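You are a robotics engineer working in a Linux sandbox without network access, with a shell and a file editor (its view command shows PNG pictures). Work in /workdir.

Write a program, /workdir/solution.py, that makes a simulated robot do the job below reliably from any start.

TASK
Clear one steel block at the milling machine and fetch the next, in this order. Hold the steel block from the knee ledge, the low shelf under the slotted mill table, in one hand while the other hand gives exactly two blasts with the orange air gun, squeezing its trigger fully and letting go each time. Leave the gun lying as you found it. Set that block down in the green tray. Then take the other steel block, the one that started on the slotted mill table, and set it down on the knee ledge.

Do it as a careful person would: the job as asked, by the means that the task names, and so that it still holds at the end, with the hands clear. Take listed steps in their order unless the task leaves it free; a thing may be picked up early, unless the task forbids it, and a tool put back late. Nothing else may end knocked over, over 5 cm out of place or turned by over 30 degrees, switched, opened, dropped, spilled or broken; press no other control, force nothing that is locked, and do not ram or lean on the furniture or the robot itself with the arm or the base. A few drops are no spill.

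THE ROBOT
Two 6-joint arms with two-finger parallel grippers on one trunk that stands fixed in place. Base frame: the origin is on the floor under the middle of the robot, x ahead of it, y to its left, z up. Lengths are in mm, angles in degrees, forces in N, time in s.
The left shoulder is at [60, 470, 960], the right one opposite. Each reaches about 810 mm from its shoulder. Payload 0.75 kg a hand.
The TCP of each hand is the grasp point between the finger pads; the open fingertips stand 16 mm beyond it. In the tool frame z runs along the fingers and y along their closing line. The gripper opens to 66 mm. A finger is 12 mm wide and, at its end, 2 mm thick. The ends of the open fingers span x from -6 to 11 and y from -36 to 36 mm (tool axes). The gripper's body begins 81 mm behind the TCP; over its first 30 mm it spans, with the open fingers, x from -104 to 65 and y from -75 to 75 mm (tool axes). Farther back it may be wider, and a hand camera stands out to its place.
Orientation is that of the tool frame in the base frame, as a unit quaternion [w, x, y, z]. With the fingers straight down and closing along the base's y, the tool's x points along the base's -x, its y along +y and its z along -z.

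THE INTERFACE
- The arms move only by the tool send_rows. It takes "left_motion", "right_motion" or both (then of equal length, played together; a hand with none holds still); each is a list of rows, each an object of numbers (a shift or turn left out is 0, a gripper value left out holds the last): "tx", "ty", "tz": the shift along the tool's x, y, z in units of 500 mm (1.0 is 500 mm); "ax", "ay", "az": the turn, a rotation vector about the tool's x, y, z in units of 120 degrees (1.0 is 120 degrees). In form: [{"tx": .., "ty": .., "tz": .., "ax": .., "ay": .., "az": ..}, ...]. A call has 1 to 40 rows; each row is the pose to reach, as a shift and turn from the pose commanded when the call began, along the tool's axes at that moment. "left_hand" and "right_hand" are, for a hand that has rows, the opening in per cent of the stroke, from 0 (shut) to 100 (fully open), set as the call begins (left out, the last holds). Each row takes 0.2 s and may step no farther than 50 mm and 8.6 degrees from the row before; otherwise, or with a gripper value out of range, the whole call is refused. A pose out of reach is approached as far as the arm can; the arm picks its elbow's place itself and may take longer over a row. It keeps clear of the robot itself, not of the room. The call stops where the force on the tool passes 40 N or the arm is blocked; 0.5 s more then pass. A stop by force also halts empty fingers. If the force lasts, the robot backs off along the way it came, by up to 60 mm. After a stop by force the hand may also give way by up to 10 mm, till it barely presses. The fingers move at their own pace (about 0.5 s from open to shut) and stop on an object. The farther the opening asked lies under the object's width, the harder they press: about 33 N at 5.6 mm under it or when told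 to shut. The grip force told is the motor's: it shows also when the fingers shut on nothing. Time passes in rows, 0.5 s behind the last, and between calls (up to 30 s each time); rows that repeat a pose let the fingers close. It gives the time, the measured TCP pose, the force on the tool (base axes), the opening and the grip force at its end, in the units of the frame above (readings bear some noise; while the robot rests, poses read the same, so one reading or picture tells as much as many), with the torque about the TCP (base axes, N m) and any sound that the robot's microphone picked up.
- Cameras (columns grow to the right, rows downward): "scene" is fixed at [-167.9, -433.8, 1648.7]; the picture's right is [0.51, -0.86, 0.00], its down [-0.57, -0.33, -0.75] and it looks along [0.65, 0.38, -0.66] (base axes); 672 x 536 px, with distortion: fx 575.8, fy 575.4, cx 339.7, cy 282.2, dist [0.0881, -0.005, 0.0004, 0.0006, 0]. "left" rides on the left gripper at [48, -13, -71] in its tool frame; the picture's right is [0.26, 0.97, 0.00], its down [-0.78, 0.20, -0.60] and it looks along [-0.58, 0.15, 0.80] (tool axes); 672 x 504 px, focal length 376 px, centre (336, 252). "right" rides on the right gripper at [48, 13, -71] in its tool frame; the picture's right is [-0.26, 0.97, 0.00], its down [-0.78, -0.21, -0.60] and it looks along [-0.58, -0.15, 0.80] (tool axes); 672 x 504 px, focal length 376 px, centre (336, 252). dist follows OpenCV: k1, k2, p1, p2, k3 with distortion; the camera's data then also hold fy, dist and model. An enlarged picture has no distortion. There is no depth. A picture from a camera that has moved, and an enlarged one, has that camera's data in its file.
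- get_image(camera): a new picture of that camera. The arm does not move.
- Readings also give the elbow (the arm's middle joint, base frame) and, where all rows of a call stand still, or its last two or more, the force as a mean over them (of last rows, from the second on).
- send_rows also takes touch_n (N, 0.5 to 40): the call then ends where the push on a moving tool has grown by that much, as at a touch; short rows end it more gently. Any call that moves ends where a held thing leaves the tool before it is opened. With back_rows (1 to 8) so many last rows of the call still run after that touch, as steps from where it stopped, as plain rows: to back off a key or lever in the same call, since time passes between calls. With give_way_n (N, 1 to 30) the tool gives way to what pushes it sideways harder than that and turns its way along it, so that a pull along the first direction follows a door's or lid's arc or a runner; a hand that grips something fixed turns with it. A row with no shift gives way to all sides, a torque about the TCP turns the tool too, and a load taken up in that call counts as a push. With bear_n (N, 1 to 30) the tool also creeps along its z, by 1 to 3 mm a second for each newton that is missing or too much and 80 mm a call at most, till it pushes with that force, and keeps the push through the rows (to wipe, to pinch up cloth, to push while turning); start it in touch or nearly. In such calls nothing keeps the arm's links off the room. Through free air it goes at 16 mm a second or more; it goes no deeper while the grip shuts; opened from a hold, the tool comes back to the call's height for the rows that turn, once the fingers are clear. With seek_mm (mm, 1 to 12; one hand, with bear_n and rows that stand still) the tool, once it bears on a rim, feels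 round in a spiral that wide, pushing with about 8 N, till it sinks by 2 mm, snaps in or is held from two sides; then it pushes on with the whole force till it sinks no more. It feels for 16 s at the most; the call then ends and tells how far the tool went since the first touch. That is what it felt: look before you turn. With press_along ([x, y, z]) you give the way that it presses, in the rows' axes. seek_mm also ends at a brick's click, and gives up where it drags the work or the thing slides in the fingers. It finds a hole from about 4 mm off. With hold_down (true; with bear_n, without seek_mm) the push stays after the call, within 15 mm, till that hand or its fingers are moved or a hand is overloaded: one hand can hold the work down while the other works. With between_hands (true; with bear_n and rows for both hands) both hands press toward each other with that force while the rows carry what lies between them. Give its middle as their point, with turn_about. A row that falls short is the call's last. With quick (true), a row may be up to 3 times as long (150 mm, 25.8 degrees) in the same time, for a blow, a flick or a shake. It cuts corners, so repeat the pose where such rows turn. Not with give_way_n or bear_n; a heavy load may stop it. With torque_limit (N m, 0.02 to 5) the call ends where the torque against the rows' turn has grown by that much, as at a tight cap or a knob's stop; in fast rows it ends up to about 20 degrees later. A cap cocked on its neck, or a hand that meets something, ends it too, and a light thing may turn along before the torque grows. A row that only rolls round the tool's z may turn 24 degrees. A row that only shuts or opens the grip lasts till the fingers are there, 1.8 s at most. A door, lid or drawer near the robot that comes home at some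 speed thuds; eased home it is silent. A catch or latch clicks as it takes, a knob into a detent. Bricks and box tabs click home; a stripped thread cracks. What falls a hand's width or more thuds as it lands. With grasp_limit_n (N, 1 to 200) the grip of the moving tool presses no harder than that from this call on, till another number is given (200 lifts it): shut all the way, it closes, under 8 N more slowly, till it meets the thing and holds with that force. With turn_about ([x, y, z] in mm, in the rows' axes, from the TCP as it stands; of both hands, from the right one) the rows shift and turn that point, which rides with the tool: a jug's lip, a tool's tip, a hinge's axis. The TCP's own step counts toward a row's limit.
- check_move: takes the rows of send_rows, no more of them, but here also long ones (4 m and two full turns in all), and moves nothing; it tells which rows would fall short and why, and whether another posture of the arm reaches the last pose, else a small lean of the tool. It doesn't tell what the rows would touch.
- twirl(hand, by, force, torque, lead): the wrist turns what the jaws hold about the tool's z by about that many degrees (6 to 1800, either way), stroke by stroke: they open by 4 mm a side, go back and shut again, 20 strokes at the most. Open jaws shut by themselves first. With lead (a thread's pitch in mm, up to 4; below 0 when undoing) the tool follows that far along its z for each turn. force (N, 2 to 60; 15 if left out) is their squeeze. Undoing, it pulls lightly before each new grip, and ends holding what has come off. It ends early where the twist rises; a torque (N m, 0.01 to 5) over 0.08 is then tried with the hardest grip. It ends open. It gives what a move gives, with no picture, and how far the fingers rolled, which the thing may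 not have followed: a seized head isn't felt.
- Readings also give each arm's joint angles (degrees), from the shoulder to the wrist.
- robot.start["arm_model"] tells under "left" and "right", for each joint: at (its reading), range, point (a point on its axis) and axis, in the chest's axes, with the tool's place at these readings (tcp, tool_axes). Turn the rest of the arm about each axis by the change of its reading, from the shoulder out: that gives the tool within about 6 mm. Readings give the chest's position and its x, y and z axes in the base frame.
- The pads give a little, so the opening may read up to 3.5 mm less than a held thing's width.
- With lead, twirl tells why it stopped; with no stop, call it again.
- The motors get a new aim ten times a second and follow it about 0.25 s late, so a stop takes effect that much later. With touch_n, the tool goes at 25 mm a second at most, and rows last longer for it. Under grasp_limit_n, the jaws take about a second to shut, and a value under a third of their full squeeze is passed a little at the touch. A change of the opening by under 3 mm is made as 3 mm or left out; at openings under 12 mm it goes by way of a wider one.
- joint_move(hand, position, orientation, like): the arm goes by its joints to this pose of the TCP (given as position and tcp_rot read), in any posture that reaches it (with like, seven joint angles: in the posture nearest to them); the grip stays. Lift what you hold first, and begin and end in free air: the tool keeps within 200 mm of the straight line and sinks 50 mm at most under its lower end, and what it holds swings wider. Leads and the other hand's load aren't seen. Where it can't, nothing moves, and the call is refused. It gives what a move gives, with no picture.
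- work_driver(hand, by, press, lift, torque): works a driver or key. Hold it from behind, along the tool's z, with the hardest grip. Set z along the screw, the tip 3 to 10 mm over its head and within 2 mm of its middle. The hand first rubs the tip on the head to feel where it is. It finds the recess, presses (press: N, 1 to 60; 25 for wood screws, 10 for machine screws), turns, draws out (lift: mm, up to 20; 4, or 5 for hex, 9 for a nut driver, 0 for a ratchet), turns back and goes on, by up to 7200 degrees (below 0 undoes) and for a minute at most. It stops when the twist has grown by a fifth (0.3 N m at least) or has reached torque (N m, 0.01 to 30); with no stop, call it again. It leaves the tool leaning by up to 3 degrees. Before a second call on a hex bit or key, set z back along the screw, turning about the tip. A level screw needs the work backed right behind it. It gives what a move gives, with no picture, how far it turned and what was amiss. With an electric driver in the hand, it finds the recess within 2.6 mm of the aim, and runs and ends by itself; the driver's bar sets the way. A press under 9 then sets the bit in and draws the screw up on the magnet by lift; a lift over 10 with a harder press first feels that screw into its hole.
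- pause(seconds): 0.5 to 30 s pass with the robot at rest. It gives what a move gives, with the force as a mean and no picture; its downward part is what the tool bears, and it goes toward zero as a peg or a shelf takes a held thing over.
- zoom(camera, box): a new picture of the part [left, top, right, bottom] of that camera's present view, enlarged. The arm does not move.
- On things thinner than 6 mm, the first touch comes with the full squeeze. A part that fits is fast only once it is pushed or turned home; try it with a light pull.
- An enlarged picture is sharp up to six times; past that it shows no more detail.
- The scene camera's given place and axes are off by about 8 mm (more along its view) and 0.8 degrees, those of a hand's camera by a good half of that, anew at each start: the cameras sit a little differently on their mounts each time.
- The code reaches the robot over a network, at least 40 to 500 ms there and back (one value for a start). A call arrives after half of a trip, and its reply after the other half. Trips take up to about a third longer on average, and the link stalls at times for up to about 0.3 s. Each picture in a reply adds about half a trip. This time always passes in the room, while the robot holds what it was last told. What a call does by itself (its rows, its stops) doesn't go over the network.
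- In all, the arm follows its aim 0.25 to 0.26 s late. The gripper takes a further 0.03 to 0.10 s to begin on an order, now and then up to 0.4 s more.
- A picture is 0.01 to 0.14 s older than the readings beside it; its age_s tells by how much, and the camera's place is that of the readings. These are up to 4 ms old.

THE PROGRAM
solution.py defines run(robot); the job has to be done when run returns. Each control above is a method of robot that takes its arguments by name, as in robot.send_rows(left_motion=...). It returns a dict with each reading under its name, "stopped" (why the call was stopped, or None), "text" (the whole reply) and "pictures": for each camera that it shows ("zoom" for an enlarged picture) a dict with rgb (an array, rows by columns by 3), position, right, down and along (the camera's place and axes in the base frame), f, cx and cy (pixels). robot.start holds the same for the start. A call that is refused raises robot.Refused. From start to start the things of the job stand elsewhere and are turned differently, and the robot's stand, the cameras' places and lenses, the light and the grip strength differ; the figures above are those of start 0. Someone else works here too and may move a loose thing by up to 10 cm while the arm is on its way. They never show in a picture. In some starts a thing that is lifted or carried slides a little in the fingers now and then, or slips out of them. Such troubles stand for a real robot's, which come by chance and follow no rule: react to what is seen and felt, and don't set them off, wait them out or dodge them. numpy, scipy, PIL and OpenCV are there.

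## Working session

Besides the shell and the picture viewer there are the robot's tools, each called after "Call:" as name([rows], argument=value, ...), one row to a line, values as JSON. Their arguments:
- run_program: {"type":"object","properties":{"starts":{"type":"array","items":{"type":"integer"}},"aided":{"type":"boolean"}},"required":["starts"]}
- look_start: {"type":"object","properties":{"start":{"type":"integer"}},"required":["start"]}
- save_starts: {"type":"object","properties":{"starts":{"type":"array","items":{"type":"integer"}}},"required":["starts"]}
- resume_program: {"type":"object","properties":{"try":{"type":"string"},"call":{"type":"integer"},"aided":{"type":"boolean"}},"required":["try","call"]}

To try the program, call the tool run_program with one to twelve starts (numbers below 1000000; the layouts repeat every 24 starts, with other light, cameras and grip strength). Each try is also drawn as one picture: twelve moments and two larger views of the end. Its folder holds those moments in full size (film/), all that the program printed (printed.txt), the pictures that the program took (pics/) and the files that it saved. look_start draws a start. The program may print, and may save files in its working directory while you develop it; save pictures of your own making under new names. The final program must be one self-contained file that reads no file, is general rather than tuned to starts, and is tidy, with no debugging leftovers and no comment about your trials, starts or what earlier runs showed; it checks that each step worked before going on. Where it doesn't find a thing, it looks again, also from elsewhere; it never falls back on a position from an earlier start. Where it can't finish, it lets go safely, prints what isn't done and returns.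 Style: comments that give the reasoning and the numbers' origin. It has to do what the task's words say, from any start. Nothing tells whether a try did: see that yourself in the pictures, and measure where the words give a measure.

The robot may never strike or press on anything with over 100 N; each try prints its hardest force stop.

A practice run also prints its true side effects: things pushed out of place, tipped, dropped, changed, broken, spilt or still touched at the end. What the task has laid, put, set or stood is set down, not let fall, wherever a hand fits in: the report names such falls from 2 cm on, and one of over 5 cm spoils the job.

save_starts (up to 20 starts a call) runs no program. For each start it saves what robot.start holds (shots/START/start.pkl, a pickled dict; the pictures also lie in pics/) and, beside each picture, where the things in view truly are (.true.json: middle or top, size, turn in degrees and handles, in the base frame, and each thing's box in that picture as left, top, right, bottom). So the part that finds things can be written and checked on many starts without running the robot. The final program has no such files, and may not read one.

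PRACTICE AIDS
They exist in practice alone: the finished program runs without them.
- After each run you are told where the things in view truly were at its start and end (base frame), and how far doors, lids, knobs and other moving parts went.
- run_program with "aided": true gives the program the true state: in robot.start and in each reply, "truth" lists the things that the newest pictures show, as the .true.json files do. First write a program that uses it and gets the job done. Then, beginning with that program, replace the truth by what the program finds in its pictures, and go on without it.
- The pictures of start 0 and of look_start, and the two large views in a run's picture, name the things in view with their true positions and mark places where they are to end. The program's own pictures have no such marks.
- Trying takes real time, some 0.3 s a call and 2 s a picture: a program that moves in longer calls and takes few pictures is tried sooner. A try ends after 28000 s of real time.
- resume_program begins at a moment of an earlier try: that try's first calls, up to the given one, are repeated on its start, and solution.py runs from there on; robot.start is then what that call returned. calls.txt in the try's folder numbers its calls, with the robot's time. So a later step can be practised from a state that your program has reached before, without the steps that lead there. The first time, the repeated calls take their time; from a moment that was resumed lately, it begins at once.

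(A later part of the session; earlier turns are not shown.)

```bash
cd /workdir && sed -n 1,330p src/e_job.py
```

```text
# ------------------------------------------------------------------------------------- the job

PARK = {'left': pose((300, 410, 1130), aim(0, 0)), 'right': pose((300, -450, 1130), aim(0, 0))}
# First looks (x, y, z, heading, lean, roll), high up and as near the robot as the hands begin.
# They turn every joint and overlap between the hands, as the calibration needs.
SURVEY = {'right': [(300, -400, 1120, 0, 0, 0), (280, -260, 1080, 20, -10, 0),
                    (285, -95, 1060, 20, -5, 20), (300, -140, 1050, 50, 0, 110),
                    (320, -160, 1100, 30, 25, -30), (320, -280, 1060, 30, 15, -70)],
          'left': [(300, 300, 1120, 0, 0, 0), (280, 160, 1080, -20, -10, 0),
                   (280, 60, 1050, -30, -3, -30), (290, 60, 1050, -50, 0, -110),
                   (320, 60, 1100, -30, 25, 30), (320, 170, 1060, -30, 15, 70)]}

BLOCK_OPENING = 56  # 7 mm a side round a block; wider would brush the nozzle beside it
GRIP_HEIGHT = 8     # TCP over a block's middle: it hangs stably and the tips stay 7 mm up
LIFT = GUN_HEIGHT   # a block goes straight up or down by so much, to be clear of the gun
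HOVER = 55          # from so far back the camera sees a whole block and the tips are above it
TRIES = 6           # of each step


def best_of(options):
    """The (score, thing) with the highest score."""
    return max(options, key=lambda option: option[0], default=(-math.inf, None))


def worth(room):
    """A score for free room: what goes beyond ample only decides a tie."""
    return min(room, AMPLE) + min(room, 3 * AMPLE) / 20


class Job:
    def __init__(self, robot):
        self.robot = robot
        self.left, self.right = Arm(robot, 'left'), Arm(robot, 'right')
        self.calibration = Calibration()
        self.machine = None
        self.places = {}     # poses of the loose things that lie where they were last seen
        self.missing = {}    # for the blocks that don't: a point to search round
        self.held = {}       # for a side that holds a block: its name, and where it stood
        self.way_back = {}   # for a side whose fingers are at a thing: the poses that lead clear
        self.fallen = set()  # blocks that have slipped, and so may lie on their side
        self.blasts = 0

    # ----- seeing

    def look(self, arm):
        """Take a picture; with an empty hand it also improves the calibration."""
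        view = View(arm)
        if arm.load is None:
            self.calibration.add(view)
            if self.machine is not None:
                self.calibrate((3, 1.5, 1, 0.6, 0.6))
        else:
            view.camera = view.corrected(self.calibration.error(arm.side))
        return view

    def calibrate(self, scales):
        meeting = self.calibration.refine(scales)
        for arm in (self.left, self.right):
            arm.offsets = self.calibration.error(arm.side)[:6]
        return meeting

    def survey(self):
        """Calibrate the arms and find the machine, the gun and the tray."""
        def go(arm, T):
            arm.follow(swing(arm.side, arm.joints, solve(arm.side, T)))

        # Another round, if one is needed, looks from a little farther back.
        shift = 15 * (len(self.calibration.views) // 12 % 3)
        for arm in (self.left, self.right):
            arm.grip(STROKE)
            go(arm, PARK[arm.side])
        for arm in (self.right, self.left):
            for x, y, z, *angles in SURVEY[arm.side]:
                go(arm, pose((x - shift, y, z - shift), aim(*angles)))
                self.look(arm)
            go(arm, PARK[arm.side])
        self.calibrate((20, 10, 5, 3, 2, 1, 1))
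        if self.calibrate((1, 0.6, 0.6, 0.6)) < 150:  # a few for each unknown
            raise Trouble('the pictures share too little to calibrate the arms')

        views = self.calibration.views[-12:]
        quality, machine = find_machine(views)
        if quality < 0.35:
            raise Trouble('the knee ledge is not seen')
        for name, middle, reach, turns in (
                (AIR_GUN, (45, 0, LEDGE_Z), LEDGE_END, range(-180, 180, 12)),
                (GREEN_TRAY, (250, 0, TABLE_Z), 450, range(-90, 90, 10))):
            quality, self.places[name] = find_coloured(name, views, machine @ pose(middle), reach, turns)
            if quality < 0.35:
                raise Trouble(f'the {name} is not seen')
        self.machine = machine
        self.missing = {FIRST: apply(machine, (45, LEDGE_END, LEDGE_Z)),  # each from its arm's side
                        SECOND: apply(machine, (250, -250, TABLE_Z))}

    def see_gun(self, view):
        """Find the gun anew in a close picture; returns how far it is from where it was thought."""
        before = self.places[AIR_GUN]
        quality, T = find_coloured(AIR_GUN, [view], before, 120, range(-42, 43, 6))
        if quality < 0.35:
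            views = [self.look_at(self.right, apply(self.machine, (45, y, LEDGE_Z))) for y in (-90, 60)]
            quality, T = find_coloured(AIR_GUN, views, before, 2 * LEDGE_END, range(-180, 180, 12))
            if quality < 0.35:
                raise Trouble(f'the {AIR_GUN} is not seen')
        self.places[AIR_GUN] = T
        return gap(before, T)

    def surface(self, points):
        """Height of what a block would stand on, or NaN; points under the table look to the ledge."""
        x, y, z = np.moveaxis(apply(np.linalg.inv(self.machine), points), -1, 0)
        in_tray = (np.abs(apply(np.linalg.inv(self.places[GREEN_TRAY]), points)[..., :2])
                   < TRAY_OUTLINE[0][2]).all(-1)
        (front, rear), (right, left), (underside, _) = MACHINE[1]
        on_table = (z > underside) & (front < x) & (x < rear) & (right < y) & (y < left)
        on_ledge = (z < underside) & (-5 < x) & (x < 125) & (np.abs(y) < LEDGE_END + 5)
        return np.select([on_table & in_tray, on_table, on_ledge],
                         [TABLE_Z + TRAY_FLOOR, TABLE_Z, LEDGE_Z], np.nan)

    def see_block(self, name, view, near, reach):
        """Look for a block in a picture, round a pose and on the same surface; tells if it is there."""
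        height = float(self.surface(near[:3, 3]))
        if math.isnan(height):
            return False
        others = [T[:3, 3] for other, T in self.places.items()
                  if other != name and SHAPES[other] is BLOCK]

        def allowed(points):
            apart = [np.linalg.norm(points - middle, axis=2) > BLOCK_SIDE for middle in others]
            return np.all([self.surface(points) == height, *apart], 0)

        # A block scores from 0.7 up, the machine's own corners and slots up to 0.5.
        for toppled in (False, True) if name in self.fallen else (False,):
            quality, T = find_block(view, near, reach, height, allowed, toppled)
            if quality > 0.56:
                self.places[name] = T
                self.missing.pop(name, None)
                return True
        return False

    def miss(self, name):
        self.missing[name] = self.places.pop(name)[:3, 3]

    def look_at(self, arm, point):
        """A picture of a point from as steeply above as the arm can, or None if it can't."""
        room, options = self.room(arm), []
        for heading, (lean, roll), distance in itertools.product(
                range(-75, 76, 15), ((30, 180), (42, 180), (5, 0), (20, 0)), (190, 140)):
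            # A little toward -x of the fingers' line, the point shows in the clear above the tips.
            T = pose(point, aim(heading, lean, roll)) @ pose((0.25 * distance, 0, -distance))
            q = solve(arm.side, T)
            if q is not None and room(q) > AMPLE:
                sight = point - apply(T, (48, 0, -71))  # from the camera
                slant = math.degrees(math.acos(-sight[2] / np.linalg.norm(sight)))
                options.append((distance / 5 + min(room(q), 40) - slant
                                - np.abs(q - arm.joints).max() / 10, T))
        _, T = best_of(options)
        if T is None:
            return None
        self.travel(arm, T)
        return self.look(arm)

    def search(self, arm, name):
        """Look for a block over the ledge and the table, nearest places first."""
        last = self.missing[name]
        ledge = [(45, y, LEDGE_Z) for y in (120, 0, -120)]
        table = [(x, y, TABLE_Z) for x in (170, 290) for y in range(-310, 400, 130)]
        low = last[2] < MACHINE[1][2][0]
        points = ledge if low else ledge + table if name in self.fallen else table
        points = sorted(apply(self.machine, points), key=lambda p: np.linalg.norm((p - last)[:2]))
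        if not np.isnan(self.surface(last)):
            points.insert(0, np.r_[last[:2], self.surface(last)])
        for point in points[:7]:
            view = self.look_at(arm, point + (0, 0, BLOCK_HEIGHT))
            if view is not None and self.see_block(name, view, pose(point), 150):
                return
        raise Trouble(f'the {name} is not seen')

    # ----- planning

    def room(self, arm, without=None, opening=None, load=None, close=False, others=None):
        """The free room of an arm among all that is known, but for the thing that it goes for.

        The other arm counts as it stands, or else at all of the poses given.
        """
        boxes = [(np.eye(4), STAND)] + [(self.machine, box) for box in MACHINE]
        boxes += [(T, box) for name, T in self.places.items() if name != without
                  for box in SHAPES[name]]
        other = self.right if arm is self.left else self.left
        hand = [GRIPPER] + [finger_corners(other.opening, sign) for sign in (-1, 1)]
        if other.load is not None:
            hand.append(apply(other.load, shell(*BLOCK[0])))
        points = [outline_points(other.side, solve(other.side, T, limits=False), np.vstack(hand))
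                  for T in others or [other.tool]]
        return Room(arm.side, boxes, np.vstack(points), opening or arm.opening, load, close)

    def by_ways(self, T, lanes, ys):
        """Poses that lead from this one upward and to lanes so far behind the ledge's front."""
        x, _, z = T[:3, 3]
        # The levels are just under the table, clear of the tray's rim, and clear of the clamps.
        zs = [z, z + 30] + [level for level in (830, 1015, 1080) if level > z + 40]
        xs = [x, x - 45] + [self.machine[0, 3] + lane for lane in lanes]
        return [put(T, *point) for point in itertools.product(xs, ys, zs)]

    def travel(self, arm, T):
        """Move an empty hand to a pose; if need be it passes before the table, on its own side."""
        by_ways = [PARK[arm.side]]
        for end in (arm.tool, T):
            y = end[1, 3]
            by_ways += self.by_ways(end, (0,), (y, y + math.copysign(80, SHOULDER[arm.side][1])))
        way = solve(arm.side, T) is not None and self.room(arm).route(arm.tool, T, by_ways)
        if not way:
            raise Trouble(f'no clear way for the {arm.side} arm')
        arm.go(way[1])

    def stances(self, arm, name, load, point, others=None):
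        """Scores and tool poses for holding a block level at a point, best first.

        Unless the other hand's poses are given, the block is to be set down there and left.
        """
        room = self.room(arm, name, None if others else BLOCK_OPENING, load, True, others)
        options = []
        for yaw in range(0, 360, 10):
            T = flat(*point, yaw_of(self.machine) + yaw) @ np.linalg.inv(load)
            way = [T, T] if others else [raised(T, LIFT), T, back(T, HOVER)]
            free = room.along(trace(arm.side, way))
            if free > SCANT:
                options.append((worth(free), T))
        return sorted(options, key=lambda option: -option[0])

    def plan_carry(self, arm, name, load, start, stances, lift):
        """Cost, legs and stance for bringing a block level to a place so far over a stance."""
        room, patch = self.room(arm, name, BLOCK_SIDE, load), self.spot(SECOND)
        for _, T in stances[:4]:
            goal, by_ways = raised(T, lift), []
            for end in (start, goal):  # the lanes lie over the ledge and over the table's front
                y = end[1, 3] if end[2, 3] > TABLE_Z else patch[1]
                by_ways += self.by_ways(end, (0, 25, 45, 125, 150), (y,))
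            way = room.route(start, goal, by_ways, self.footing)
            if way:
                return *way, T
        return math.inf, None, None

    def plan_grasp(self, arm, name, shunned):
        """The grasp with the most room, at the block and at each place where it has to go."""
        block, room = self.places[name], self.room(arm, name, BLOCK_OPENING, close=True)
        squeezing = self.plan_squeeze() if name == FIRST and self.blasts < 2 else None
        options = []
        for quarter, lean, roll in itertools.product(range(4), range(15, 58, 6), (0, 180)):
            # The camera is tilted by 37 degrees. Beyond 82 from the plumb it can't see a block's top.
            slant = abs(lean - 37) if roll else lean + 37
            grasp = block @ pose((0, 0, GRIP_HEIGHT), aim(90 * quarter, lean, roll))
            if slant > 82 or any(max(gap(grasp, other)) < 10 for other in shunned):
                continue
            load = np.linalg.inv(grasp) @ block
            free = room.along(trace(arm.side, [back(grasp, HOVER + 10), grasp, raised(grasp, LIFT)]))
            if free > SCANT:
                places = [self.stances(arm, name, load, self.spot(name))]
                if squeezing:
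                    places.append(self.stances(arm, name, load, self.before_nozzle(), squeezing))
                if all(places):
                    scores = [worth(free)] + [stances[0][0] for stances in places]
                    options.append((min(scores) + np.mean(scores) / 4 - slant / 10, grasp, load, places[0]))
        ranked = []
        for score, grasp, load, stances in sorted(options, key=lambda option: -option[0]):
            cost, legs, _ = self.plan_carry(arm, name, load, raised(grasp, LIFT), stances, LIFT)
            if legs:
                ranked.append((score - cost / 80, grasp))
            if len(ranked) == 3:
                break
        if not ranked:
            raise Trouble(f'no clear grasp for the {name}')
        return best_of(ranked)[1]

    def footing(self, points):
        """How far from an edge or from the gun a block would stand under each of these points."""
        x, y, z = apply(np.linalg.inv(self.machine), points).T
        gun = apply(self.places[AIR_GUN], np.vstack([shell(*box, 6) for box in GUN]))
        to_gun = cKDTree(gun[:, :2]).query(points[:, :2])[0]
        ledge = np.min([x, WAY_FRONT - x, LEDGE_END - np.abs(y), to_gun], 0)
        return np.where((z > TABLE_Z) & (x > TABLE_FRONT), x - TABLE_FRONT, ledge)

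    def spot(self, name):
        """Where a block's middle belongs: in the tray's middle, or on the ledge's widest free patch."""
        if name == FIRST:
            return apply(self.places[GREEN_TRAY], (0, 0, TRAY_FLOOR + BLOCK_HEIGHT / 2))
        x, y = np.mgrid[0:WAY_FRONT:2, -LEDGE_END:LEDGE_END:2].reshape(2, -1)
        points = apply(self.machine, np.c_[x, y, np.full(len(x), LEDGE_Z + BLOCK_HEIGHT / 2)])
        # Among equally good places it takes the one in line with the ledge's middle.
        return points[(self.footing(points) - np.abs(x - WAY_FRONT / 2) / 50).argmax()]

    def before_nozzle(self):
        """Where a block is held to be blown off: a little beyond the nozzle, over the ledge."""
        point = apply(np.linalg.inv(self.machine) @ self.places[AIR_GUN],
                      (NOZZLE[0], NOZZLE[1] + BLOCK_SIDE, LIFT + 4 + BLOCK_HEIGHT / 2))
        point[:2] = np.clip(point[:2], (25, 20 - LEDGE_END), (60, LEDGE_END - 20))
        return apply(self.machine, point)

    def plan_squeeze(self):
        """Poses to look at the gun from, to stand over it and to squeeze it."""
        room = self.room(self.right, AIR_GUN, STROKE, close=True, others=[PARK['left']])
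        options = []
        for lean, sway in itertools.product((-26, -32, -38), (0, -4, -8)):
            # The fingers close across the handle, which lies 18 degrees off the gun's axis. Leaning
            # toward the nozzle keeps the hand under the table and off the saddle's lock.
            R = aim(90 + 18, lean, 0, sway)
            tips = np.vstack([finger_corners(STROKE, sign)[:4] for sign in (-1, 1)]) @ R.T
            # The tips end 5 mm over the ledge, and press 11 mm beyond the TCP on the trigger's end.
            squeeze = self.places[AIR_GUN] @ pose((*(-11 * R[:2, 2]), 5 - tips[:, 2].min()), R)
            over = raised(squeeze, GUN_HEIGHT + 2)
            way = [pose((-40, -20, 20)) @ over, over, squeeze]
            # Less lean leaves more room for the left hand.
            options.append((min(room.along(trace('right', way)), AMPLE) + lean / 4, way))
        score, way = best_of(options)
        if score < SCANT - 38 / 4:
            raise Trouble(f'no clear way to the {AIR_GUN}')
        return way

    # ----- the steps

    def check_hold(self, arm):
        """Raise Trouble unless the fingers still stand a block's width apart."""
        arm.note(self.robot.pause(seconds=0.5))
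        if arm.load is not None and not BLOCK_HEIGHT - 4 < arm.opening < BLOCK_SIDE + 4:
            name, _ = self.held.pop(arm.side)
            self.missing[name] = (arm.tool @ arm.load)[:3, 3]
            self.fallen.add(name)
            arm.load = None
            raise Trouble(f'the {name} is not in the {arm.side} hand')

    def withdraw(self, arm, opening):
        """Open the fingers and take them clear of what they are at."""
```

```bash
cd /workdir && sed -n 330,520p src/e_job.py
```

```text
        """Open the fingers and take them clear of what they are at."""
        arm.grip(opening)
        for T in self.way_back.get(arm.side, []):
            arm.settle(T, within=4)
        self.way_back.pop(arm.side, None)

    def take(self, arm, name):
        """Pick a block up, unless the hand has it already."""
        if arm.load is not None:
            return self.check_hold(arm)
        arm.grip(BLOCK_OPENING)
        # It may have been moved while the hand was on its way, so the last look is from close by.
        blind = []  # grasps from which it was not seen
        for _ in range(TRIES):
            if name in self.missing:
                self.search(arm, name)
            planned, grasp = self.places[name], self.plan_grasp(arm, name, blind)
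            self.travel(arm, back(grasp, HOVER))
            if not self.see_block(name, self.look(arm), planned, 15):
                self.miss(name)
                blind.append(grasp)
            elif max(gap(planned, self.places[name])) < 7:
                break
        else:
            raise Trouble(f'the {name} is not seen from close by')
        grasp = self.places[name] @ np.linalg.inv(planned) @ grasp
        self.way_back[arm.side] = [back(grasp, HOVER)]
        arm.settle(back(grasp, 40), within=2)
        arm.settle(grasp, within=2)
        arm.grip(0)
        block = self.places.pop(name)
        arm.load, self.held[arm.side] = np.linalg.inv(arm.tool) @ block, (name, block[:3, 3])
        self.check_hold(arm)
        del self.way_back[arm.side]
        arm.settle(raised(grasp, LIFT), within=4)
        self.check_hold(arm)

    def level(self, arm):
        """The tool's pose as it stands, corrected so that the held block is level."""
        block = arm.tool @ arm.load
        return flat(*block[:3, 3], yaw_of(block)) @ np.linalg.inv(arm.load)

    def carry(self, arm, point, others=None):
        """Bring the held block to be held at a point, or over it to be set down; gives the stance."""
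        name, _ = self.held[arm.side]
        _, legs, T = self.plan_carry(arm, name, arm.load, self.level(arm),
                                     self.stances(arm, name, arm.load, point, others),
                                     0 if others else LIFT)
        if legs is None:
            raise Trouble(f'no clear way for the {name}')
        arm.go(legs)
        return T

    def blow_off(self):
        """Hold the first block while the right hand gives the blasts that are still due."""
        arm = self.right
        if self.blasts < 2:
            self.take(self.left, FIRST)
            way = self.plan_squeeze()
            self.left.settle(self.carry(self.left, self.before_nozzle(), way), within=3)
            self.travel(arm, way[0])
            if max(self.see_gun(self.look(arm))) > 15:
                raise Trouble(f'the {AIR_GUN} has been moved')
            before, over, _ = self.plan_squeeze()
            self.way_back['right'] = [before]
            arm.settle(before, within=3)
            arm.settle(over, within=2)
            if max(self.see_gun(self.look(arm))) > 6:
                raise Trouble(f'the {AIR_GUN} has been moved')
            _, _, squeeze = self.plan_squeeze()
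            self.way_back['right'] = [over, before]
            arm.settle(squeeze, step=5)
        while self.blasts < 2:
            self.check_hold(self.left)
            try:
                arm.grip(0)
            finally:
                # Handle and trigger span 50 mm, and 38 with the trigger home; the handle alone 28.
                squeezed = 33 < arm.opening < 41
                self.blasts += squeezed
            arm.grip(STROKE)
            if not squeezed:
                raise Trouble('the trigger was not squeezed home')
            if arm.opening < STROKE - 5:
                raise Trouble('the trigger was not let go')
        self.withdraw(arm, STROKE)
        self.see_gun(self.look(arm))
        self.travel(arm, PARK['right'])

    def set_down(self, arm, spot):
        """Carry the held block to a spot, lower it until it stands and let go."""
        name, _ = self.held[arm.side]
        end = self.carry(arm, spot)
        if self.surface(spot) == TABLE_Z + TRAY_FLOOR:
            # So close by, a tenth of the tray shows; it scores about that much.
            before = self.places[GREEN_TRAY]
            quality, T = find_coloured(GREEN_TRAY, [self.look(arm)], before, 120, range(-30, 31, 10),
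                                       lambda points: self.surface(points) >= TABLE_Z)
            if quality < 0.03:
                raise Trouble(f'the {GREEN_TRAY} is not under the hand')
            if gap(before, T)[0] > 30:
                self.places[GREEN_TRAY] = T
                raise Trouble(f'the {GREEN_TRAY} has been moved')
        # Friction swamps the force readings, so the touch is told by the hand staying behind its
        # aim. The steps begin high enough for a block that has slid down in the fingers.
        arm.settle(raised(end, 16), within=2.5)
        free_sag = arm.sag
        for T in (raised(end, height) for height in range(12, -13, -4)):
            try:
                arm.glide(T)
            except Stopped:
                if abs(arm.tool[2, 3] - end[2, 3]) > 6:
                    raise
                break  # at that height, it has touched down
            if arm.tool[2, 3] - T[2, 3] > 5:
                break
        else:
            raise Trouble(f'the {name} finds nothing to stand on')
        arm.sag = free_sag
        arm.follow([arm.joints])  # takes the pressure off, so that the hand stays when it opens
        self.check_hold(arm)
        block = self.level(arm) @ arm.load
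        self.places[name] = put(block, z=spot[2])
        self.way_back[arm.side] = [back(arm.tool, HOVER)]
        arm.load = None
        del self.held[arm.side]
        self.withdraw(arm, BLOCK_OPENING)

    def deliver(self, arm, name, height):
        """Bring a block to where it belongs, which is at that height, and see it stand there."""
        self.take(arm, name)
        self.set_down(arm, self.spot(name))
        if not self.see_block(name, self.look(arm), self.places[name], 25):
            self.miss(name)
            self.search(arm, name)
        if self.surface(self.places[name][:3, 3]) != height:
            raise Trouble(f'the {name} does not stand where it belongs')
        self.travel(arm, PARK[arm.side])

    def recover(self):
        """After trouble: note what has slipped, and bring the empty hands clear, the right first."""
        for arm in (self.left, self.right):
            try:
                self.check_hold(arm)
            except Trouble as trouble:
                print(trouble)
        for arm in (self.right, self.left):
            if arm.load is None and arm.side in self.way_back:
                self.withdraw(arm, STROKE if len(self.way_back[arm.side]) > 1 else BLOCK_OPENING)
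        if self.machine is not None and self.right.load is None and SECOND not in self.fallen:
            self.travel(self.right, PARK['right'])

    def persist(self, step):
        """Try a step until it works; each can be begun anew from wherever it broke off."""
        for attempt in range(TRIES):
            try:
                if attempt:
                    self.recover()
                step()
                return True
            except (Trouble, self.robot.Refused) as trouble:
                print(trouble)
        return False

    def leave(self):
        """Put back what is still held, where it was taken, and park the hands."""
        for arm in (self.right, self.left):
            if arm.load is not None:
                self.set_down(arm, self.held[arm.side][1])
            if self.machine is not None:
                self.travel(arm, PARK[arm.side])

    def work(self):
        steps = [('finding the machine, the gun and the tray', self.survey),
                 ('the two blasts', self.blow_off),
                 (f'setting the {FIRST} in the tray',
                  lambda: self.deliver(self.left, FIRST, TABLE_Z + TRAY_FLOOR)),
                 (f'setting the {SECOND} on the ledge',
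                  lambda: self.deliver(self.right, SECOND, LEDGE_Z))]
        for index, (_, step) in enumerate(steps):
            if not self.persist(step):
                self.persist(self.leave)
                print('Not done:', '; '.join(text for text, _ in steps[index:]))
                return
        print('Done.')


def run(robot):
    Job(robot).work()
```

```bash
cd /workdir && cat sim.py && cat t5.py && cat ed.py && cat lg.py && cat build.sh && cat src/z_log.py
```

```text
"""Kinematic stand-in for the robot: exact moves, perception from the truth (with visibility)."""
import pickle,glob,json,time,sys,io,contextlib,traceback
exec(open('core.py').read())
def truth(s):
    T={}
    for f in glob.glob(f'shots/{s}/pics/*.true.json'):
        for t in json.load(open(f))['things']:
            if 'centre' in t or t['name']=='mill knee ledge': T[t['name']]=t
    x,y,_=T['mill knee ledge']['top']
    W={'M':flat(x-50,y+1,0),AIR_GUN:flat(x+5,y-87,728),GREEN_TRAY:flat(x+160,y+281,940)}
    for n,k in ((FIRST,'half-chamfered steel block'),(SECOND,'raw steel block')): W[n]=flat(*T[k]['centre'],T[k]['yaw'])
    return W
class Robot:
    q3=999
    def __init__(s): s.bad=[0,0]
    class Refused(Exception): pass
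    def pause(s,**k): return None
class Arm_(Arm):
    def __init__(s,robot,side):
        s.robot,s.side=robot,side; s.offsets=np.zeros(6); s.sag=np.zeros(6); s.load=None; s.opening=66; s.reading=solve(side,PARK[side]); s.true=None
    def note(s,r): pass
    def follow(s,path):
        j=s.robot.job; W=s.robot.W
        if len(path)==0: return
        for q in path:
            T=forward(s.side,q)
            if s.true:
                B=T@s.true[1]; h=float(j.surface(B[:3,3]))
                if B[2,3]-18<h: q=solve(s.side,put(T,z=T[2,3]+h-(B[2,3]-18)),False)
            s.reading=q; s.robot.rows+=1; s.robot.q3=min(s.robot.q3,round(q[2]))
            if s.true: s.robot.bad[s.true[0]==SECOND]+=int(j.footing(s.tool[None,:3,3])[0]<15)
            if j.machine is not None and s.robot.check:
                keep=j.places; j.places={n:T for n,T in W.items() if n!='M' and not any(a.true and a.true[0]==n for a in (j.left,j.right)) and np.linalg.norm(T[:3,3]-s.tool[:3,3])>(45 if n!=GREEN_TRAY else 0)}
                r=j.room(s,load=s.load,close=True)(q); j.places=keep
                if r<s.robot.least[0]: s.robot.least=(round(float(r),1),s.side,[f.name for f in traceback.extract_stack()][-5:-1])
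        if s.true: W[s.true[0]]=s.tool@s.true[1]
    def grip(s,opening):
        W=s.robot.W; s.opening=opening
        if opening==0:
            for n in (FIRST,SECOND):
                if np.linalg.norm(W[n][:3,3]-s.tool[:3,3])<16: s.opening=42; s.true=(n,np.linalg.inv(s.tool)@W[n])
            if np.linalg.norm(W[AIR_GUN][:3,3]-s.tool[:3,3])<30: s.opening=38
        elif s.true:
            s.robot.set[s.true[0]]=(hd(s.tool),round((yaw_of(W[s.true[0]])+45)%90-45)); s.true=None
hd=lambda g:round(math.degrees(math.atan2(g[1,2],g[0,2])))
Arm=Arm_
class V(View):
    def __init__(s,arm):
        s.W=arm.robot.W; sg=1 if arm.side=='left' else -1
        R=np.array([[.26*sg,.97,0],[-.78,.2*sg,-.6],[-.58,.15*sg,.8]]).T
        s.mount=pose((48,-13*sg,-71),Rotation.from_matrix(R).as_matrix()); s.camera=arm.tool@s.mount; s.K=np.array([[376,0,336],[0,376,252],[0,0,1.]])
        hidden=np.zeros((504,672),np.uint8)
        for c in [finger_corners(arm.opening,g) for g in (-1,1)]: cv2.fillConvexPoly(hidden,cv2.convexHull(s.pixels(apply(arm.tool,c)).astype(np.int32)),1)
        s.free=1-cv2.dilate(hidden,np.ones((25,25),np.uint8))
    def sees(s,P):
        u=s.pixels(P)
        if not(0<u[0]<671 and 0<u[1]<503 and s.free[int(u[1]),int(u[0])]): return False
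        X=apply(np.linalg.inv(s.W['M']),np.linspace(P,s.camera[:3,3],40)[1:])
        return not any(((X>np.array(b)[:,0])&(X<np.array(b)[:,1])).all(1).any() for b in MACHINE)
def find_block(view,near,reach,surface,allowed,toppled=False):
    for n in (FIRST,SECOND):
        T=view.W[n]; P=apply(T,[(x,y,18) for x in (-21,0,21) for y in (-21,0,21)])
        if np.linalg.norm((T-near)[:2,3])<reach and abs(T[2,3]-18-surface)<3 and sum(map(view.sees,P))>=7 and allowed(T[None,None,:3,3]+[0,0,18])[0,0]:
            return 0.8,flat(*T[:3,3],yaw_of(near)+(yaw_of(T)-yaw_of(near)+45)%90-45)
    return 0.3,near
def find_coloured(name,views,*a,**k): return 0.7,views[0].W[name]
class Sim(Job):
    def look(s,arm): s.robot.looks+=1; return V(arm)
    def survey(s):
        W=s.robot.W; s.machine=W['M']; s.places={n:W[n] for n in (AIR_GUN,GREEN_TRAY)}
        s.missing={FIRST:apply(s.machine,(45,LEDGE_END,LEDGE_Z)),SECOND:apply(s.machine,(250,-250,TABLE_Z))}
    def plan_grasp(s,arm,n,b):
        g=super().plan_grasp(arm,n,b); s.robot.grasps[n]=(hd(g),round(math.degrees(math.acos(-g[2,2]))),'F' if g[2,0]*g[2,2]<0 else 'N'); return g
def simulate(W,check=True):
    r=Robot(); r.W=W; r.rows=r.looks=0; r.least=(99,); r.check=check; r.set={}; r.grasps={}; j=r.job=Sim(r); out=io.StringIO(); t=time.time()
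    with contextlib.redirect_stdout(out): j.work()
    lines=list(dict.fromkeys(out.getvalue().strip().split('\n')))
    return lines[-1]=='Done.',f"{r.rows} {r.looks} cpu {time.time()-t:.0f} least {r.least[:2]} q3 {r.q3} bad {r.bad} grasps {list(r.grasps.values())} set {[v[0] for v in r.set.values()]} {[l[:45] for l in lines[:-1]]}",j
def one(s):
    ok,txt,_=simulate(truth(s)); return f"{s} {'ok' if ok else 'FAIL'} {txt}"
if __name__=='__main__':
    from multiprocessing import Pool
    for l in Pool(2).imap(one,[int(a) for a in sys.argv[1:]] or range(24)): print(l,flush=True)
from sim import *
import sim
def why(room,q):
    points=outline_points(room.side,q,room.points); local=points@room.into_boxes[:3]+room.into_boxes[3]
    out=np.abs(local.reshape(len(points),3,-1))-room.halves
    d=np.sqrt((np.maximum(out,0)**2).sum(1))+np.minimum(out.max(1),0); d=d*room.worth[:,None]
    i,b=np.unravel_index(d.argmin(),d.shape); n=sum(map(len,LINKS))
    da=room.other_arm.query(points)[0]; k=da.argmin()
    nm=lambda i:('link%d'%np.searchsorted(np.cumsum([len(l) for l in LINKS]),i,'right') if i<n else room.points[i-n].round().astype(int).tolist())
    return f"room {room(q):.0f}: box {int(b-1)} {d.min():.0f} {nm(i)}; arm {da[k]-6:.0f} {nm(k)} q {q.round().astype(int).tolist()}"
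def fresh(s):
    W=truth(s); r=Robot(); r.W=W; r.rows=r.looks=0; r.least=(99,); r.check=False; r.set={}; r.grasps={}; j=r.job=Sim(r); j.survey(); return j,W
if __name__=='__main__':
    j,W=fresh(1); block=j.places[SECOND]=W[SECOND]; room=j.room(j.right,SECOND,56,close=True)
    for quarter,lean,roll in itertools.product(range(4),(20,33,45,52),(0,180)):
        g=block@pose((0,0,8),aim(90*quarter,lean,roll)); path=trace('right',[back(g,65),g])
        if path: print(hd(g),lean,roll,why(room,min(path,key=room)))
    j,W=fresh(0); way=j.plan_squeeze(); print([T[:3,3].round() for T in way],hd(way[0]),math.degrees(math.acos(-way[0][2,2])))
    target=apply(j.machine,(50,144,728+26+28))
    for lean in (20,27,33,39,45):
        for heading in range(-50,21,10):
            T=pose(target,aim(heading,lean,180)); q=solve('left',T)
            if q is None: continue
            j.left.reading=q; j.left.load=np.linalg.inv(T)@flat(*(target-[0,0,8]),heading); j.left.opening=42
            alone=j.room(j.left,load=j.left.load,close=True)(q)
            room=j.room(j.right,AIR_GUN,66)
            print(lean,heading,'alone',round(alone),'q5',round(q[4]),[round(room.other_arm.query(outline_points('right',solve('right',P),room.points))[0].min()-6) for P in way])
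def sub(f,a,b):
    f='src/'+f+'.py'; s=open(f).read(); assert s.count(a)==1,(f,s.count(a),a); open(f,'w').write(s.replace(a,b,1))
def between(f,a,b,new):
    f='src/'+f+'.py'; s=open(f).read(); i=s.index(a); j=s.index(b,i) if b else len(s); open(f,'w').write(s[:i]+new+s[j:])
import pickle,sys
from dev import *
exec(open('core.py').read())
def getlog(run): return pickle.load(open(f'runs/{run}/log.pkl','rb'))
def show(run,out,sel=None,cols=6,scale=0.45):
    L=getlog(run); ims=[]
    for k,v in enumerate(L['views']):
        if sel is not None and k not in sel: continue
        im=Image.fromarray((255*(v['rgb']/255.)**0.75).astype(np.uint8)); ImageDraw.Draw(im).text((5,5),str(k),fill='yellow',font_size=40); ims.append(im)
    montage(ims,cols,out,scale)
def calls(run,a=0,b=None):
    for i,(n,k,r) in list(enumerate(getlog(run)['calls']))[a:b]:
        h='left' if 'left_motion' in k or k.get('hand')=='left' or k.get('camera')=='left' else 'right'
        if n in('get_image','pause'): print(i,n,h if n!='pause' else (r['left_gripper_width'],r['right_gripper_width'])); continue
        heard=[l for l in r['text'].split('\n') if 'heard' in l]
        print(i,n[:4],h[0],len(k.get(h+'_motion',[])),k.get(h+'_hand',''),'t',r['t'],r[h+'_position'],'F',r[h+'_force'],'w',r[h+'_gripper_width'],*heard,(r['stopped'] or '')[:60])
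def joints(run):
    cmd={}; last={}; out=[]
    for i,(n,k,r) in enumerate(getlog(run)['calls']):
        if n=='get_image': continue
        h='left' if 'left_motion' in k or k.get('hand')=='left' else 'right'
        if n=='joint_move': cmd[h]=pose(k['position'],Rotation.from_quat(np.roll(k['orientation'],-1)).as_matrix())
        elif n=='send_rows':
            w=k[h+'_motion'][-1]; cmd[h]=cmd[h]@nudge(np.array([w[a] for a in ('ax','ay','az','tx','ty','tz')])*np.repeat([120,500],3))
        else: continue
        T=pose(r[h+'_position'],Rotation.from_quat(np.roll(r[h+'_tcp_rot'],-1)).as_matrix())
        if r['stopped']: cmd[h]=T
        q=np.delete(r[h+'_joint angles'],2)*SIGNS[h]; qc=solve(h,cmd[h])
        if qc is not None and h in last: out.append((i,h,q,q-last[h],q-qc,r[h+'_finger_force']>10,gap(T,forward(h,q))))
        last[h]=q
    return out
def views(run):
    out=[]
    for d in getlog(run)['views']:
        v=View.__new__(View); v.__dict__.update(d)
        if not hasattr(v,'free'):
            riders=[finger_corners(v.opening,s) for s in (-1,1)]
            if v.load is not None: riders.append(apply(v.load,shell((-24,24),(-24,24),(-22,22),48)))
            hidden=np.zeros(v.rgb.shape[:2],np.uint8)
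            for c in riders: cv2.fillConvexPoly(hidden,cv2.convexHull(v.pixels(apply(v.camera@np.linalg.inv(v.mount),c)).astype(np.int32)),1)
            v.free=1-cv2.dilate(hidden,np.ones((25,25),np.uint8))
        out.append(v)
    return out
def events(run):
    L=getlog(run)
    for n,c,name,q,T,truth in L['ev']:
        near=''
        if n=='find_block':
            ts=[t for k,t in truth.items() if 'block' in k]
            if ts:
                t=min(ts,key=lambda t:np.linalg.norm(np.array(t['centre'])-T[:3,3])); near=f"err {(T[:3,3]-t['centre']).round(1)} {(yaw_of(T)-t['yaw']+45)%90-45:.1f}"
        print(' ',c,n[5:],name,round(q,2),T[:3,3].round(1),round(yaw_of(T),1),near)
#!/bin/bash
cd /workdir; cat src/a_geometry.py src/b_views.py src/c_scene.py src/d_find.py src/e_job.py > core.py
if [ "$1" = final ]; then cp core.py solution.py; else cat core.py src/z_log.py > solution.py; fi
python -c "import ast;ast.parse(open('solution.py').read())" && wc -l core.py


import pickle, traceback
class Spy:
    def __init__(s,robot):
        s.r=robot; s.start=robot.start; s.Refused=robot.Refused; s.truth={}; s.calls=[]; s.note(robot.start); s.truth0=dict(s.truth)
    def note(s,r):
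        for t in r.get('truth') or []:
            if 'centre' in t or t['name']=='mill knee ledge': s.truth[t['name']]=t
    def __getattr__(s,name):
        def f(**k):
            r=getattr(s.r,name)(**k); s.note(r); s.calls.append((name,k,{a:b for a,b in r.items() if a!='pictures'})); return r
        return f
EV=[]
def _wrap(name):
    f=globals()[name]
    def g(*a,**k):
        r=f(*a,**k); EV.append((name,len(Logged.spy.calls),a[0] if isinstance(a[0],str) else '',float(r[0]),r[1],dict(Logged.spy.truth))); return r
    globals()[name]=g
for _n in ('find_machine','find_coloured','find_block'): _wrap(_n)
class Logged(Job):
    def look(s,arm):
        v=super().look(arm); v.truth=dict(s.robot.truth); v.call=len(s.robot.calls); v.opening=arm.opening; v.load=arm.load; v.first=v.camera; s.views.append(v); return v
    def calibrate(s,scales):
        m=super().calibrate(scales); s.cal.append((len(s.robot.calls),m,s.calibration.state[:24].copy())); return m
def run(robot):
    spy=Spy(robot); Logged.spy=spy; j=Logged(spy); j.views=[]; j.cal=[]
    try: j.work()
    except Exception: print(traceback.format_exc()[-700:])
    pickle.dump(dict(views=[{k:x for k,x in v.__dict__.items() if k not in('features','rays','free')} for v in j.views],calls=spy.calls,cal=j.cal,ev=EV,truth0=spy.truth0,machine=j.machine),open('log.pkl','wb'))
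```

```bash
cd /workdir && cat src/b_views.py src/d_find.py; cat sim2.py; cat dev.py
```

```text
# ------------------------------------------------------------------- pictures and calibration

class View:
    """A picture from a hand camera, with the camera's pose and the picture's SIFT features."""

    def __init__(self, arm):
        picture = arm.robot.get_image(camera=arm.side)['pictures'][arm.side]
        self.side, self.reading, self.rgb = arm.side, arm.reading, np.asarray(picture['rgb'])
        # OpenCV puts pixel centres on whole numbers, the camera's data half a pixel farther.
        self.K = np.array([[picture['f'], 0, picture['cx'] - 0.5],
                           [0, picture['f'], picture['cy'] - 0.5], [0, 0, 1]])
        axes = np.column_stack([picture[name] for name in ('right', 'down', 'along')])
        self.camera = pose(picture['position'], Rotation.from_matrix(axes).as_matrix())
        self.mount = np.linalg.inv(forward(arm.side, arm.reading)) @ self.camera

        # What rides with the hand is blanked out; the rim covers the mount's error of 3 mm.
        riders = [finger_corners(arm.opening, sign) for sign in (-1, 1)]
        if arm.load is not None:
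            riders.append(apply(arm.load, shell((-24, 24), (-24, 24), (-22, 22), 48)))
        hidden = np.zeros(self.rgb.shape[:2], np.uint8)
        for corners in riders:
            outline = self.pixels(apply(self.camera @ np.linalg.inv(self.mount), corners))
            cv2.fillConvexPoly(hidden, cv2.convexHull(outline.astype(np.int32)), 1)
        self.free = 1 - cv2.dilate(hidden, np.ones((25, 25), np.uint8))

        # The machine is dark, so the shadows are lifted and weak features are let in.
        grey = (255 * (cv2.cvtColor(self.rgb, cv2.COLOR_RGB2GRAY) / 255) ** 0.6).astype(np.uint8)
        sift = cv2.SIFT_create(nfeatures=1500, contrastThreshold=0.015)
        keys, found = sift.detectAndCompute(grey, self.free)
        found = np.zeros((0, 128), np.float32) if found is None else found
        spots = np.array([key.pt for key in keys]).reshape(-1, 2) - 0.25  # SIFT's own bias
        self.rays = np.c_[spots, np.ones(len(spots))] @ np.linalg.inv(self.K).T
        self.features = np.sqrt(found / np.maximum(found.sum(1, keepdims=True), 1))

    def pixels(self, points):
        seen = apply(np.linalg.inv(self.camera), points) @ self.K.T
        return seen[..., :2] / np.maximum(seen[..., 2:], 1)

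    def corrected(self, error):
        """The camera's pose for six joint offsets and six errors of its mount."""
        return forward(self.side, self.reading + error[:6]) @ self.mount @ nudge(error[6:])

    def shared_rays(self, other):
        """Rays of up to 60 features that both pictures show (mutual best, with Lowe's ratio)."""
        if min(len(self.rays), len(other.rays)) < 20:
            return None
        unlike = 2 - 2 * self.features @ other.features.T
        mine, theirs = np.arange(len(unlike)), unlike.argmin(1)
        mutual, best = unlike.argmin(0)[theirs] == mine, unlike[mine, theirs]
        unlike[mine, theirs] = 4
        good = np.flatnonzero(mutual & (best < 0.8 ** 2 * unlike.min(1)))
        if len(good) < 15:
            return None
        good = good[np.linspace(0, len(good) - 1, min(60, len(good))).astype(int)]
        return self.rays[good], other.rays[theirs[good]]


class Calibration:
    """Finds the errors of the joints and camera mounts that make all pictures agree.

    The readings are off by degrees, which is centimetres at the ledge. But two rays to the same
    feature must meet, and the arms' known links give the scale, so no marker is needed.
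    """

    # Spreads to expect: of the six joint offsets, of the mount's turn and shift, and of the flex
    # that is left in each single picture, as found by comparing readings with true poses.
    ARM = np.array([0.6, 0.6, 0.6, 1.5, 1.5, 2.2, 0.25, 0.25, 0.25, 3, 3, 3])
    FLEX = np.array([0.05, 0.05, 0.05, 0.4, 0.4, 0.4])

    def __init__(self):
        self.views, self.pairs = [], []
        self.state = np.zeros(24)  # left arm, right arm, then each picture, in units of the spreads

    def columns(self, side):
        return slice(0, 12) if side == 'left' else slice(12, 24)

    def error(self, side):
        return self.state[self.columns(side)] * self.ARM

    def add(self, view):
        for index, other in enumerate(self.views):
            rays = view.shared_rays(other)
            if rays is not None:
                self.pairs.append((len(self.views), index, *rays))
        self.views.append(view)
        self.state = np.r_[self.state, np.zeros(6)]

    def place_cameras(self):
        for view, flex in zip(self.views, self.state[24:].reshape(-1, 6)):
            view.camera = view.corrected(self.error(view.side)) @ nudge(flex * self.FLEX)

    def slopes(self, index):
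        """How each unknown turns (in radians) and shifts one camera, in base axes."""
        view = self.views[index]
        error = self.error(view.side)
        here, local = view.corrected(error), np.zeros((6, len(self.state)))
        local[:, self.columns(view.side)] = np.transpose(
            [difference(here, view.corrected(error + change)) for change in np.diag(self.ARM)])
        local[:, 24 + 6 * index:30 + 6 * index] = np.diag(self.FLEX)
        return np.vstack([here[:3, :3] @ np.radians(local[:3]), here[:3, :3] @ local[3:]])

    def refine(self, scales):
        """Gauss-Newton steps on the rays' misses in pixels; misses beyond the scale fade out.

        Returns how many pairs of rays then meet within a pixel.
        """
        slopes = [self.slopes(index) for index in range(len(self.views))]
        for scale in scales:
            self.place_cameras()
            normal, gradient, meeting = np.eye(len(self.state)), self.state.copy(), 0
            for i, j, rays_i, rays_j in self.pairs:
                A, B = self.views[i].camera, self.views[j].camera
                a, b, base = rays_i @ A[:3, :3].T, rays_j @ B[:3, :3].T, B[:3, 3] - A[:3, 3]
                if np.linalg.norm(base) < 20:  # too near each other to tell anything
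                    continue
                ta, tb, ab = np.cross(base, a), np.cross(base, b), np.cross(a, b)
                to_pixels = self.views[i].K[0, 0] / np.sqrt((ta ** 2 + tb ** 2).sum(1))
                miss = to_pixels * (ta * b).sum(1)
                J = to_pixels[:, None] * (np.c_[np.cross(tb, a), -ab] @ slopes[i]
                                          + np.c_[np.cross(b, ta), ab] @ slopes[j])
                weight = 1 / (max(scale, 1) * (1 + (miss / scale) ** 2)) ** 2
                normal += J.T @ (J * weight[:, None])
                gradient += J.T @ (weight * miss)
                meeting += (np.abs(miss) < 1).sum()
            self.state -= np.linalg.solve(normal, gradient)
        self.place_cameras()
        return meeting


# ------------------------------------------------------------------------------ finding things

class Sheet:
    """A square grid on a level plane. Pictures redrawn on it show what lies there to scale."""

    def __init__(self, frame, half, cell):
        self.cell, count = cell, round(half / cell)
        x, y = np.meshgrid(*[np.arange(-count, count + 1) * cell] * 2)
        self.middle, self.points = frame[:3, 3], apply(frame, np.dstack([x, y, 0 * x]))

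    def draw(self, view, image, above=0):
        """The image on this grid, or on one so far above it, and where the view really shows it."""
        at = view.pixels(self.points + (0, 0, above)).astype(np.float32)
        pixels_per_cell = self.cell * view.K[0, 0] / np.linalg.norm(self.middle - view.camera[:3, 3])
        smooth = cv2.GaussianBlur(image.astype(np.float32), (0, 0), 0.4 * pixels_per_cell)
        drawn = cv2.remap(smooth, at, None, cv2.INTER_LINEAR, borderMode=cv2.BORDER_REPLICATE)
        return drawn, cv2.remap(view.free, at, None, cv2.INTER_NEAREST).astype(np.float32)

    def edges(self, view):
        """The brightness gradient along x and y, levelled off at 1 so that glare counts no more."""
        drawn, seen = self.draw(view, np.log(view.rgb.mean(2) + 10))
        down, across = np.gradient(cv2.GaussianBlur(drawn, (0, 0), 0.7))
        scale = seen / (np.hypot(down, across) + 0.05)  # thrice the grain of a dark picture
        return across * scale, down * scale, seen

    def stencil(self, outlines, half):
        """Polygons filled in on a small grid of the same cell, as a filter kernel."""
        count = round(half / self.cell)
        kernel = np.zeros((2 * count + 1, 2 * count + 1), np.float32)
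        for outline in outlines:
            cv2.fillPoly(kernel, [np.int32(np.round(np.divide(outline, self.cell) + count))], 1)
        return kernel


def best_match(score, near, reach, size, cell, turns, allowed=None):
    """Score and pose of the best fit within reach of a pose, for a thing of that radius.

    It tries the given turns, and then finer ones round the best. A slight pull toward the given
    pose settles what a partial view leaves open.
    """
    def search(centre, reach, angles):
        found = []
        for angle in angles:
            yaw = yaw_of(near) + angle
            sheet = Sheet(flat(*centre, yaw), reach + size, cell)
            away = np.linalg.norm(sheet.points - near[:3, 3], axis=2)
            values = score(sheet) - 2e-4 * (away + abs(angle))
            values[np.linalg.norm(sheet.points - centre, axis=2) > reach] = -1
            if allowed is not None:
                values[~allowed(sheet.points)] = -1
            index = np.unravel_index(values.argmax(), values.shape)
            found.append((values[index], flat(*sheet.points[index], yaw), angle))
        return max(found, key=lambda match: match[0])

    _, rough, angle = search(near[:3, 3], reach, turns)
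    return search(rough[:3, 3], 5 * cell, angle + np.linspace(-0.75, 0.75, 7) * turns.step)[:2]


def find_machine(views):
    """The machine's pose, from the edges of the bright slideway on the dark ledge."""
    def score(sheet):
        down, across = np.gradient(sheet.stencil(WAY_OUTLINE, 150))
        # The short ends fix y all alone, so they weigh as much as the long sides.
        down, across = down / np.abs(down).sum(), across / np.abs(across).sum()
        along_x, along_y, seen = np.sum([sheet.edges(view) for view in views], 0)
        seen = np.maximum(seen, 4)
        return (cv2.filter2D(along_x / seen, -1, across) + cv2.filter2D(along_y / seen, -1, down)) / 2

    # The strip stands 2 mm proud. The machine faces the robot somewhere within the arms' reach.
    quality, T = best_match(score, flat(400, 0, LEDGE_Z + 2), 300, 150, 2, range(-8, 9, 4))
    return quality, put(T, z=0)


def coloured(name, rgb):
    """Where a picture shows the colour of the gun or of the tray."""
    red, green, blue = cv2.GaussianBlur(rgb.astype(np.float32), (0, 0), 1).transpose(2, 0, 1)
    if name == AIR_GUN:  # blue is 0.2 of red on the gun, and 0.6 on the brownest steel
        return (blue < 0.5 * red - 8) & (red > 1.1 * green)
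    # The tray is 0.18 greener than grey, all else up to 0.05. At least a quarter of a picture is
    # grey (the fingers are), which gives the camera's own colour cast.
    greenness = (green - 0.6 * red - 0.4 * blue) / (green + 15)
    return greenness > np.percentile(greenness, 25) + 0.08


def find_coloured(name, views, near, reach, turns, allowed=None):
    """How well the coloured outline of the gun or the tray fits, and at which pose.

    A point belongs to the outline if it shows the colour both near the thing's foot and near its
    top; that takes away the sides, which widen the outline in a slanting view.
    """
    outline, heights, size, band, cell = ((GUN_OUTLINE, (7, 15), 100, 7, 1) if name == AIR_GUN
                                          else (TRAY_OUTLINE, (3, 25), 170, 36, 4))
    masks = [coloured(name, view.rgb) for view in views]

    def score(sheet):
        inside = sheet.stencil(outline, size)
        round_it = cv2.dilate(inside, np.ones((2 * band // cell + 1,) * 2)) - inside
        votes = seen = 0
        for view, mask in zip(views, masks):
            drawn, shown = np.min([sheet.draw(view, mask, above) for above in heights], 0)
            votes, seen = votes + (2 * drawn - 1) * shown, seen + shown
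        kernel = (inside / inside.sum() - round_it / round_it.sum()) / 2
        return cv2.filter2D(votes / np.maximum(seen, 1), -1, kernel)

    return best_match(score, near, reach, size, cell, turns, allowed)


def find_block(view, near, reach, surface, allowed, toppled=False):
    """Pose of a block that stands on a surface of that height, by the outline of its top face."""
    half_x, height = (BLOCK_HEIGHT // 2, BLOCK_SIDE) if toppled else (BLOCK_SIDE // 2, BLOCK_HEIGHT)
    x, y = np.meshgrid(*[np.arange(-8, 9.)] * 2)
    bore = np.abs(np.hypot(x, y) - 6) < 1  # the rim of the 12 mm hole through the top
    bore = bore / np.maximum(np.hypot(x, y), 1) / bore.sum()

    def score(sheet):
        along_x, along_y, seen = sheet.edges(view)
        sides = []
        for slope, box, axis, half in ((along_x, (1, 33), 1, half_x),
                                       (along_y, (2 * half_x - 9, 1), 0, BLOCK_SIDE // 2)):
            # Steel may be lighter or darker than what is behind it, but alike along one side.
            line = np.abs(cv2.blur(slope, box)) / np.maximum(cv2.blur(seen, box), 0.6)
            sides += [np.roll(line, shift, axis) for shift in (-half, half)]
        # The weakest side counts extra, since the table's slots give two sides for nothing.
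        square = (2 * np.mean(sides, 0) + np.min(sides, 0)) / 3
        if toppled:
            return square - 0.1
        return 0.65 * square + 0.35 * (cv2.filter2D(along_x, -1, x * bore)
                                       + cv2.filter2D(along_y, -1, y * bore))

    turns = range(-90, 90, 6) if toppled else range(-42, 48, 6)
    quality, T = best_match(score, put(near, z=surface + height), reach, 25, 1, turns, allowed)
    return quality, put(T, z=surface + height / 2)


"""Random displacements of up to 100 mm for one thing."""
from sim import *
def free(W,n,T):
    M=np.linalg.inv(W['M']); P=apply(T,shell((-21,21),(-21,21),(-14,18),4))
    for name in W:
        boxes=MACHINE if name=='M' else SHAPES[name]
        if name==n: continue
        X=apply(np.linalg.inv(W[name]),P)
        if any(((X>np.array(b)[:,0]-2)&(X<np.array(b)[:,1]+2)).all(1).any() for b in boxes): return False
    x,y,z=apply(M,T[:3,3])
    return (18<x<115 and abs(y)<155) if z<900 else (140<x<360 and y>-370)
def case(k):
    rng=np.random.default_rng(k); W=truth(k%24)
    for n in (FIRST,SECOND):
        for _ in range(3000):
            a=rng.uniform(0,7); d=rng.uniform(20,100); T=flat(*(W[n][:3,3]+[d*np.cos(a),d*np.sin(a),0]),rng.uniform(0,90))
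            if free(W,n,T): W[n]=T; break
    return W
def two(k):
    W=case(k); d=[(*apply(np.linalg.inv(W['M']),W[n][:3,3])[:2].round().astype(int).tolist(),round(yaw_of(W[n]))) for n in (FIRST,SECOND)]
    ok,txt,_=simulate(W,False); return f"{k} {d} {'ok' if ok else 'FAIL'} {txt.replace('least (99,) ','')}"
if __name__=='__main__':
    from multiprocessing import Pool
    for l in Pool(2).imap(two,range(int(sys.argv[1]),int(sys.argv[2]))): print(l,flush=True)
import json, numpy as np, cv2
from PIL import Image, ImageDraw
from scipy.spatial.transform import Rotation as Rot
from scipy.optimize import least_squares
def load(path):
    p=json.load(open(path.replace('.png','.json')))
    for k in ('position','right','down','along'): p[k]=np.array(p[k],float)
    p['rgb']=np.array(Image.open(path).convert('RGB')); return p
def proj(p,X):
    d=np.atleast_2d(np.asarray(X,float))-p['position']; z=d@p['along']
    x=(d@p['right'])/z; y=(d@p['down'])/z
    if 'dist' in p:
        k1,k2,p1,p2,k3=p['dist']; r2=x*x+y*y; g=1+k1*r2+k2*r2**2+k3*r2**3
        x,y=x*g+2*p1*x*y+p2*(r2+2*x*x), y*g+p1*(r2+2*y*y)+2*p2*x*y
    return np.stack([p['cx']+p['f']*x,p['cy']+p.get('fy',p['f'])*y],-1)
def ray(p,uv):
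    uv=np.atleast_2d(np.asarray(uv,float))
    if 'dist' in p:
        K=np.array([[p['f'],0,p['cx']],[0,p.get('fy',p['f']),p['cy']],[0,0,1]])
        xy=cv2.undistortPoints(uv.reshape(-1,1,2),K,np.array(p['dist'],float)).reshape(-1,2)
    else: xy=(uv-[p['cx'],p['cy']])/p['f']
    return xy[:,:1]*p['right']+xy[:,1:]*p['down']+p['along']
def plane(p,uv,ax,val):
    d=ray(p,uv); t=(val-p['position'][ax])/d[:,ax]; return p['position']+d*t[:,None]
def moved(p,v):
    q=dict(p); R=Rot.from_rotvec(v[:3]).as_matrix()
    for k in ('right','down','along'): q[k]=R@p[k]
    q['position']=p['position']+v[3:6]; return q
def gridview(p,out,s=2,step=50,box=None):
    im=Image.fromarray(p['rgb']); 
    box=box or (0,0,im.width,im.height)
    im=im.crop(box); im=im.resize((im.width*s,im.height*s),Image.LANCZOS)
    a=np.array(im).astype(float); a=255*(a/255)**0.65; im=Image.fromarray(a.astype(np.uint8))
    d=ImageDraw.Draw(im)
    for x in range(0,672,step):
        for y in range(0,538,step):
            X,Y=(x-box[0])*s,(y-box[1])*s
            d.line([X-3,Y,X+3,Y],fill='cyan'); d.line([X,Y-3,X,Y+3],fill='cyan')
        d.text(((x-box[0])*s+2,2),str(x),fill='yellow')
    for y in range(0,538,step): d.text((2,(y-box[1])*s+2),str(y),fill='yellow')
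    if out: im.save(out)
    return im
def montage(ims,cols,out,scale=1):
    ims=[Image.fromarray(i) if isinstance(i,np.ndarray) else (Image.open(i) if isinstance(i,str) else i) for i in ims]
    w=int(max(i.width for i in ims)*scale); h=int(max(i.height for i in ims)*scale)
    M=Image.new('RGB',(w*cols,h*((len(ims)+cols-1)//cols)))
    for k,i in enumerate(ims): M.paste(i.resize((int(i.width*scale),int(i.height*scale)),Image.LANCZOS),((k%cols)*w,(k//cols)*h))
    M.save(out)
```

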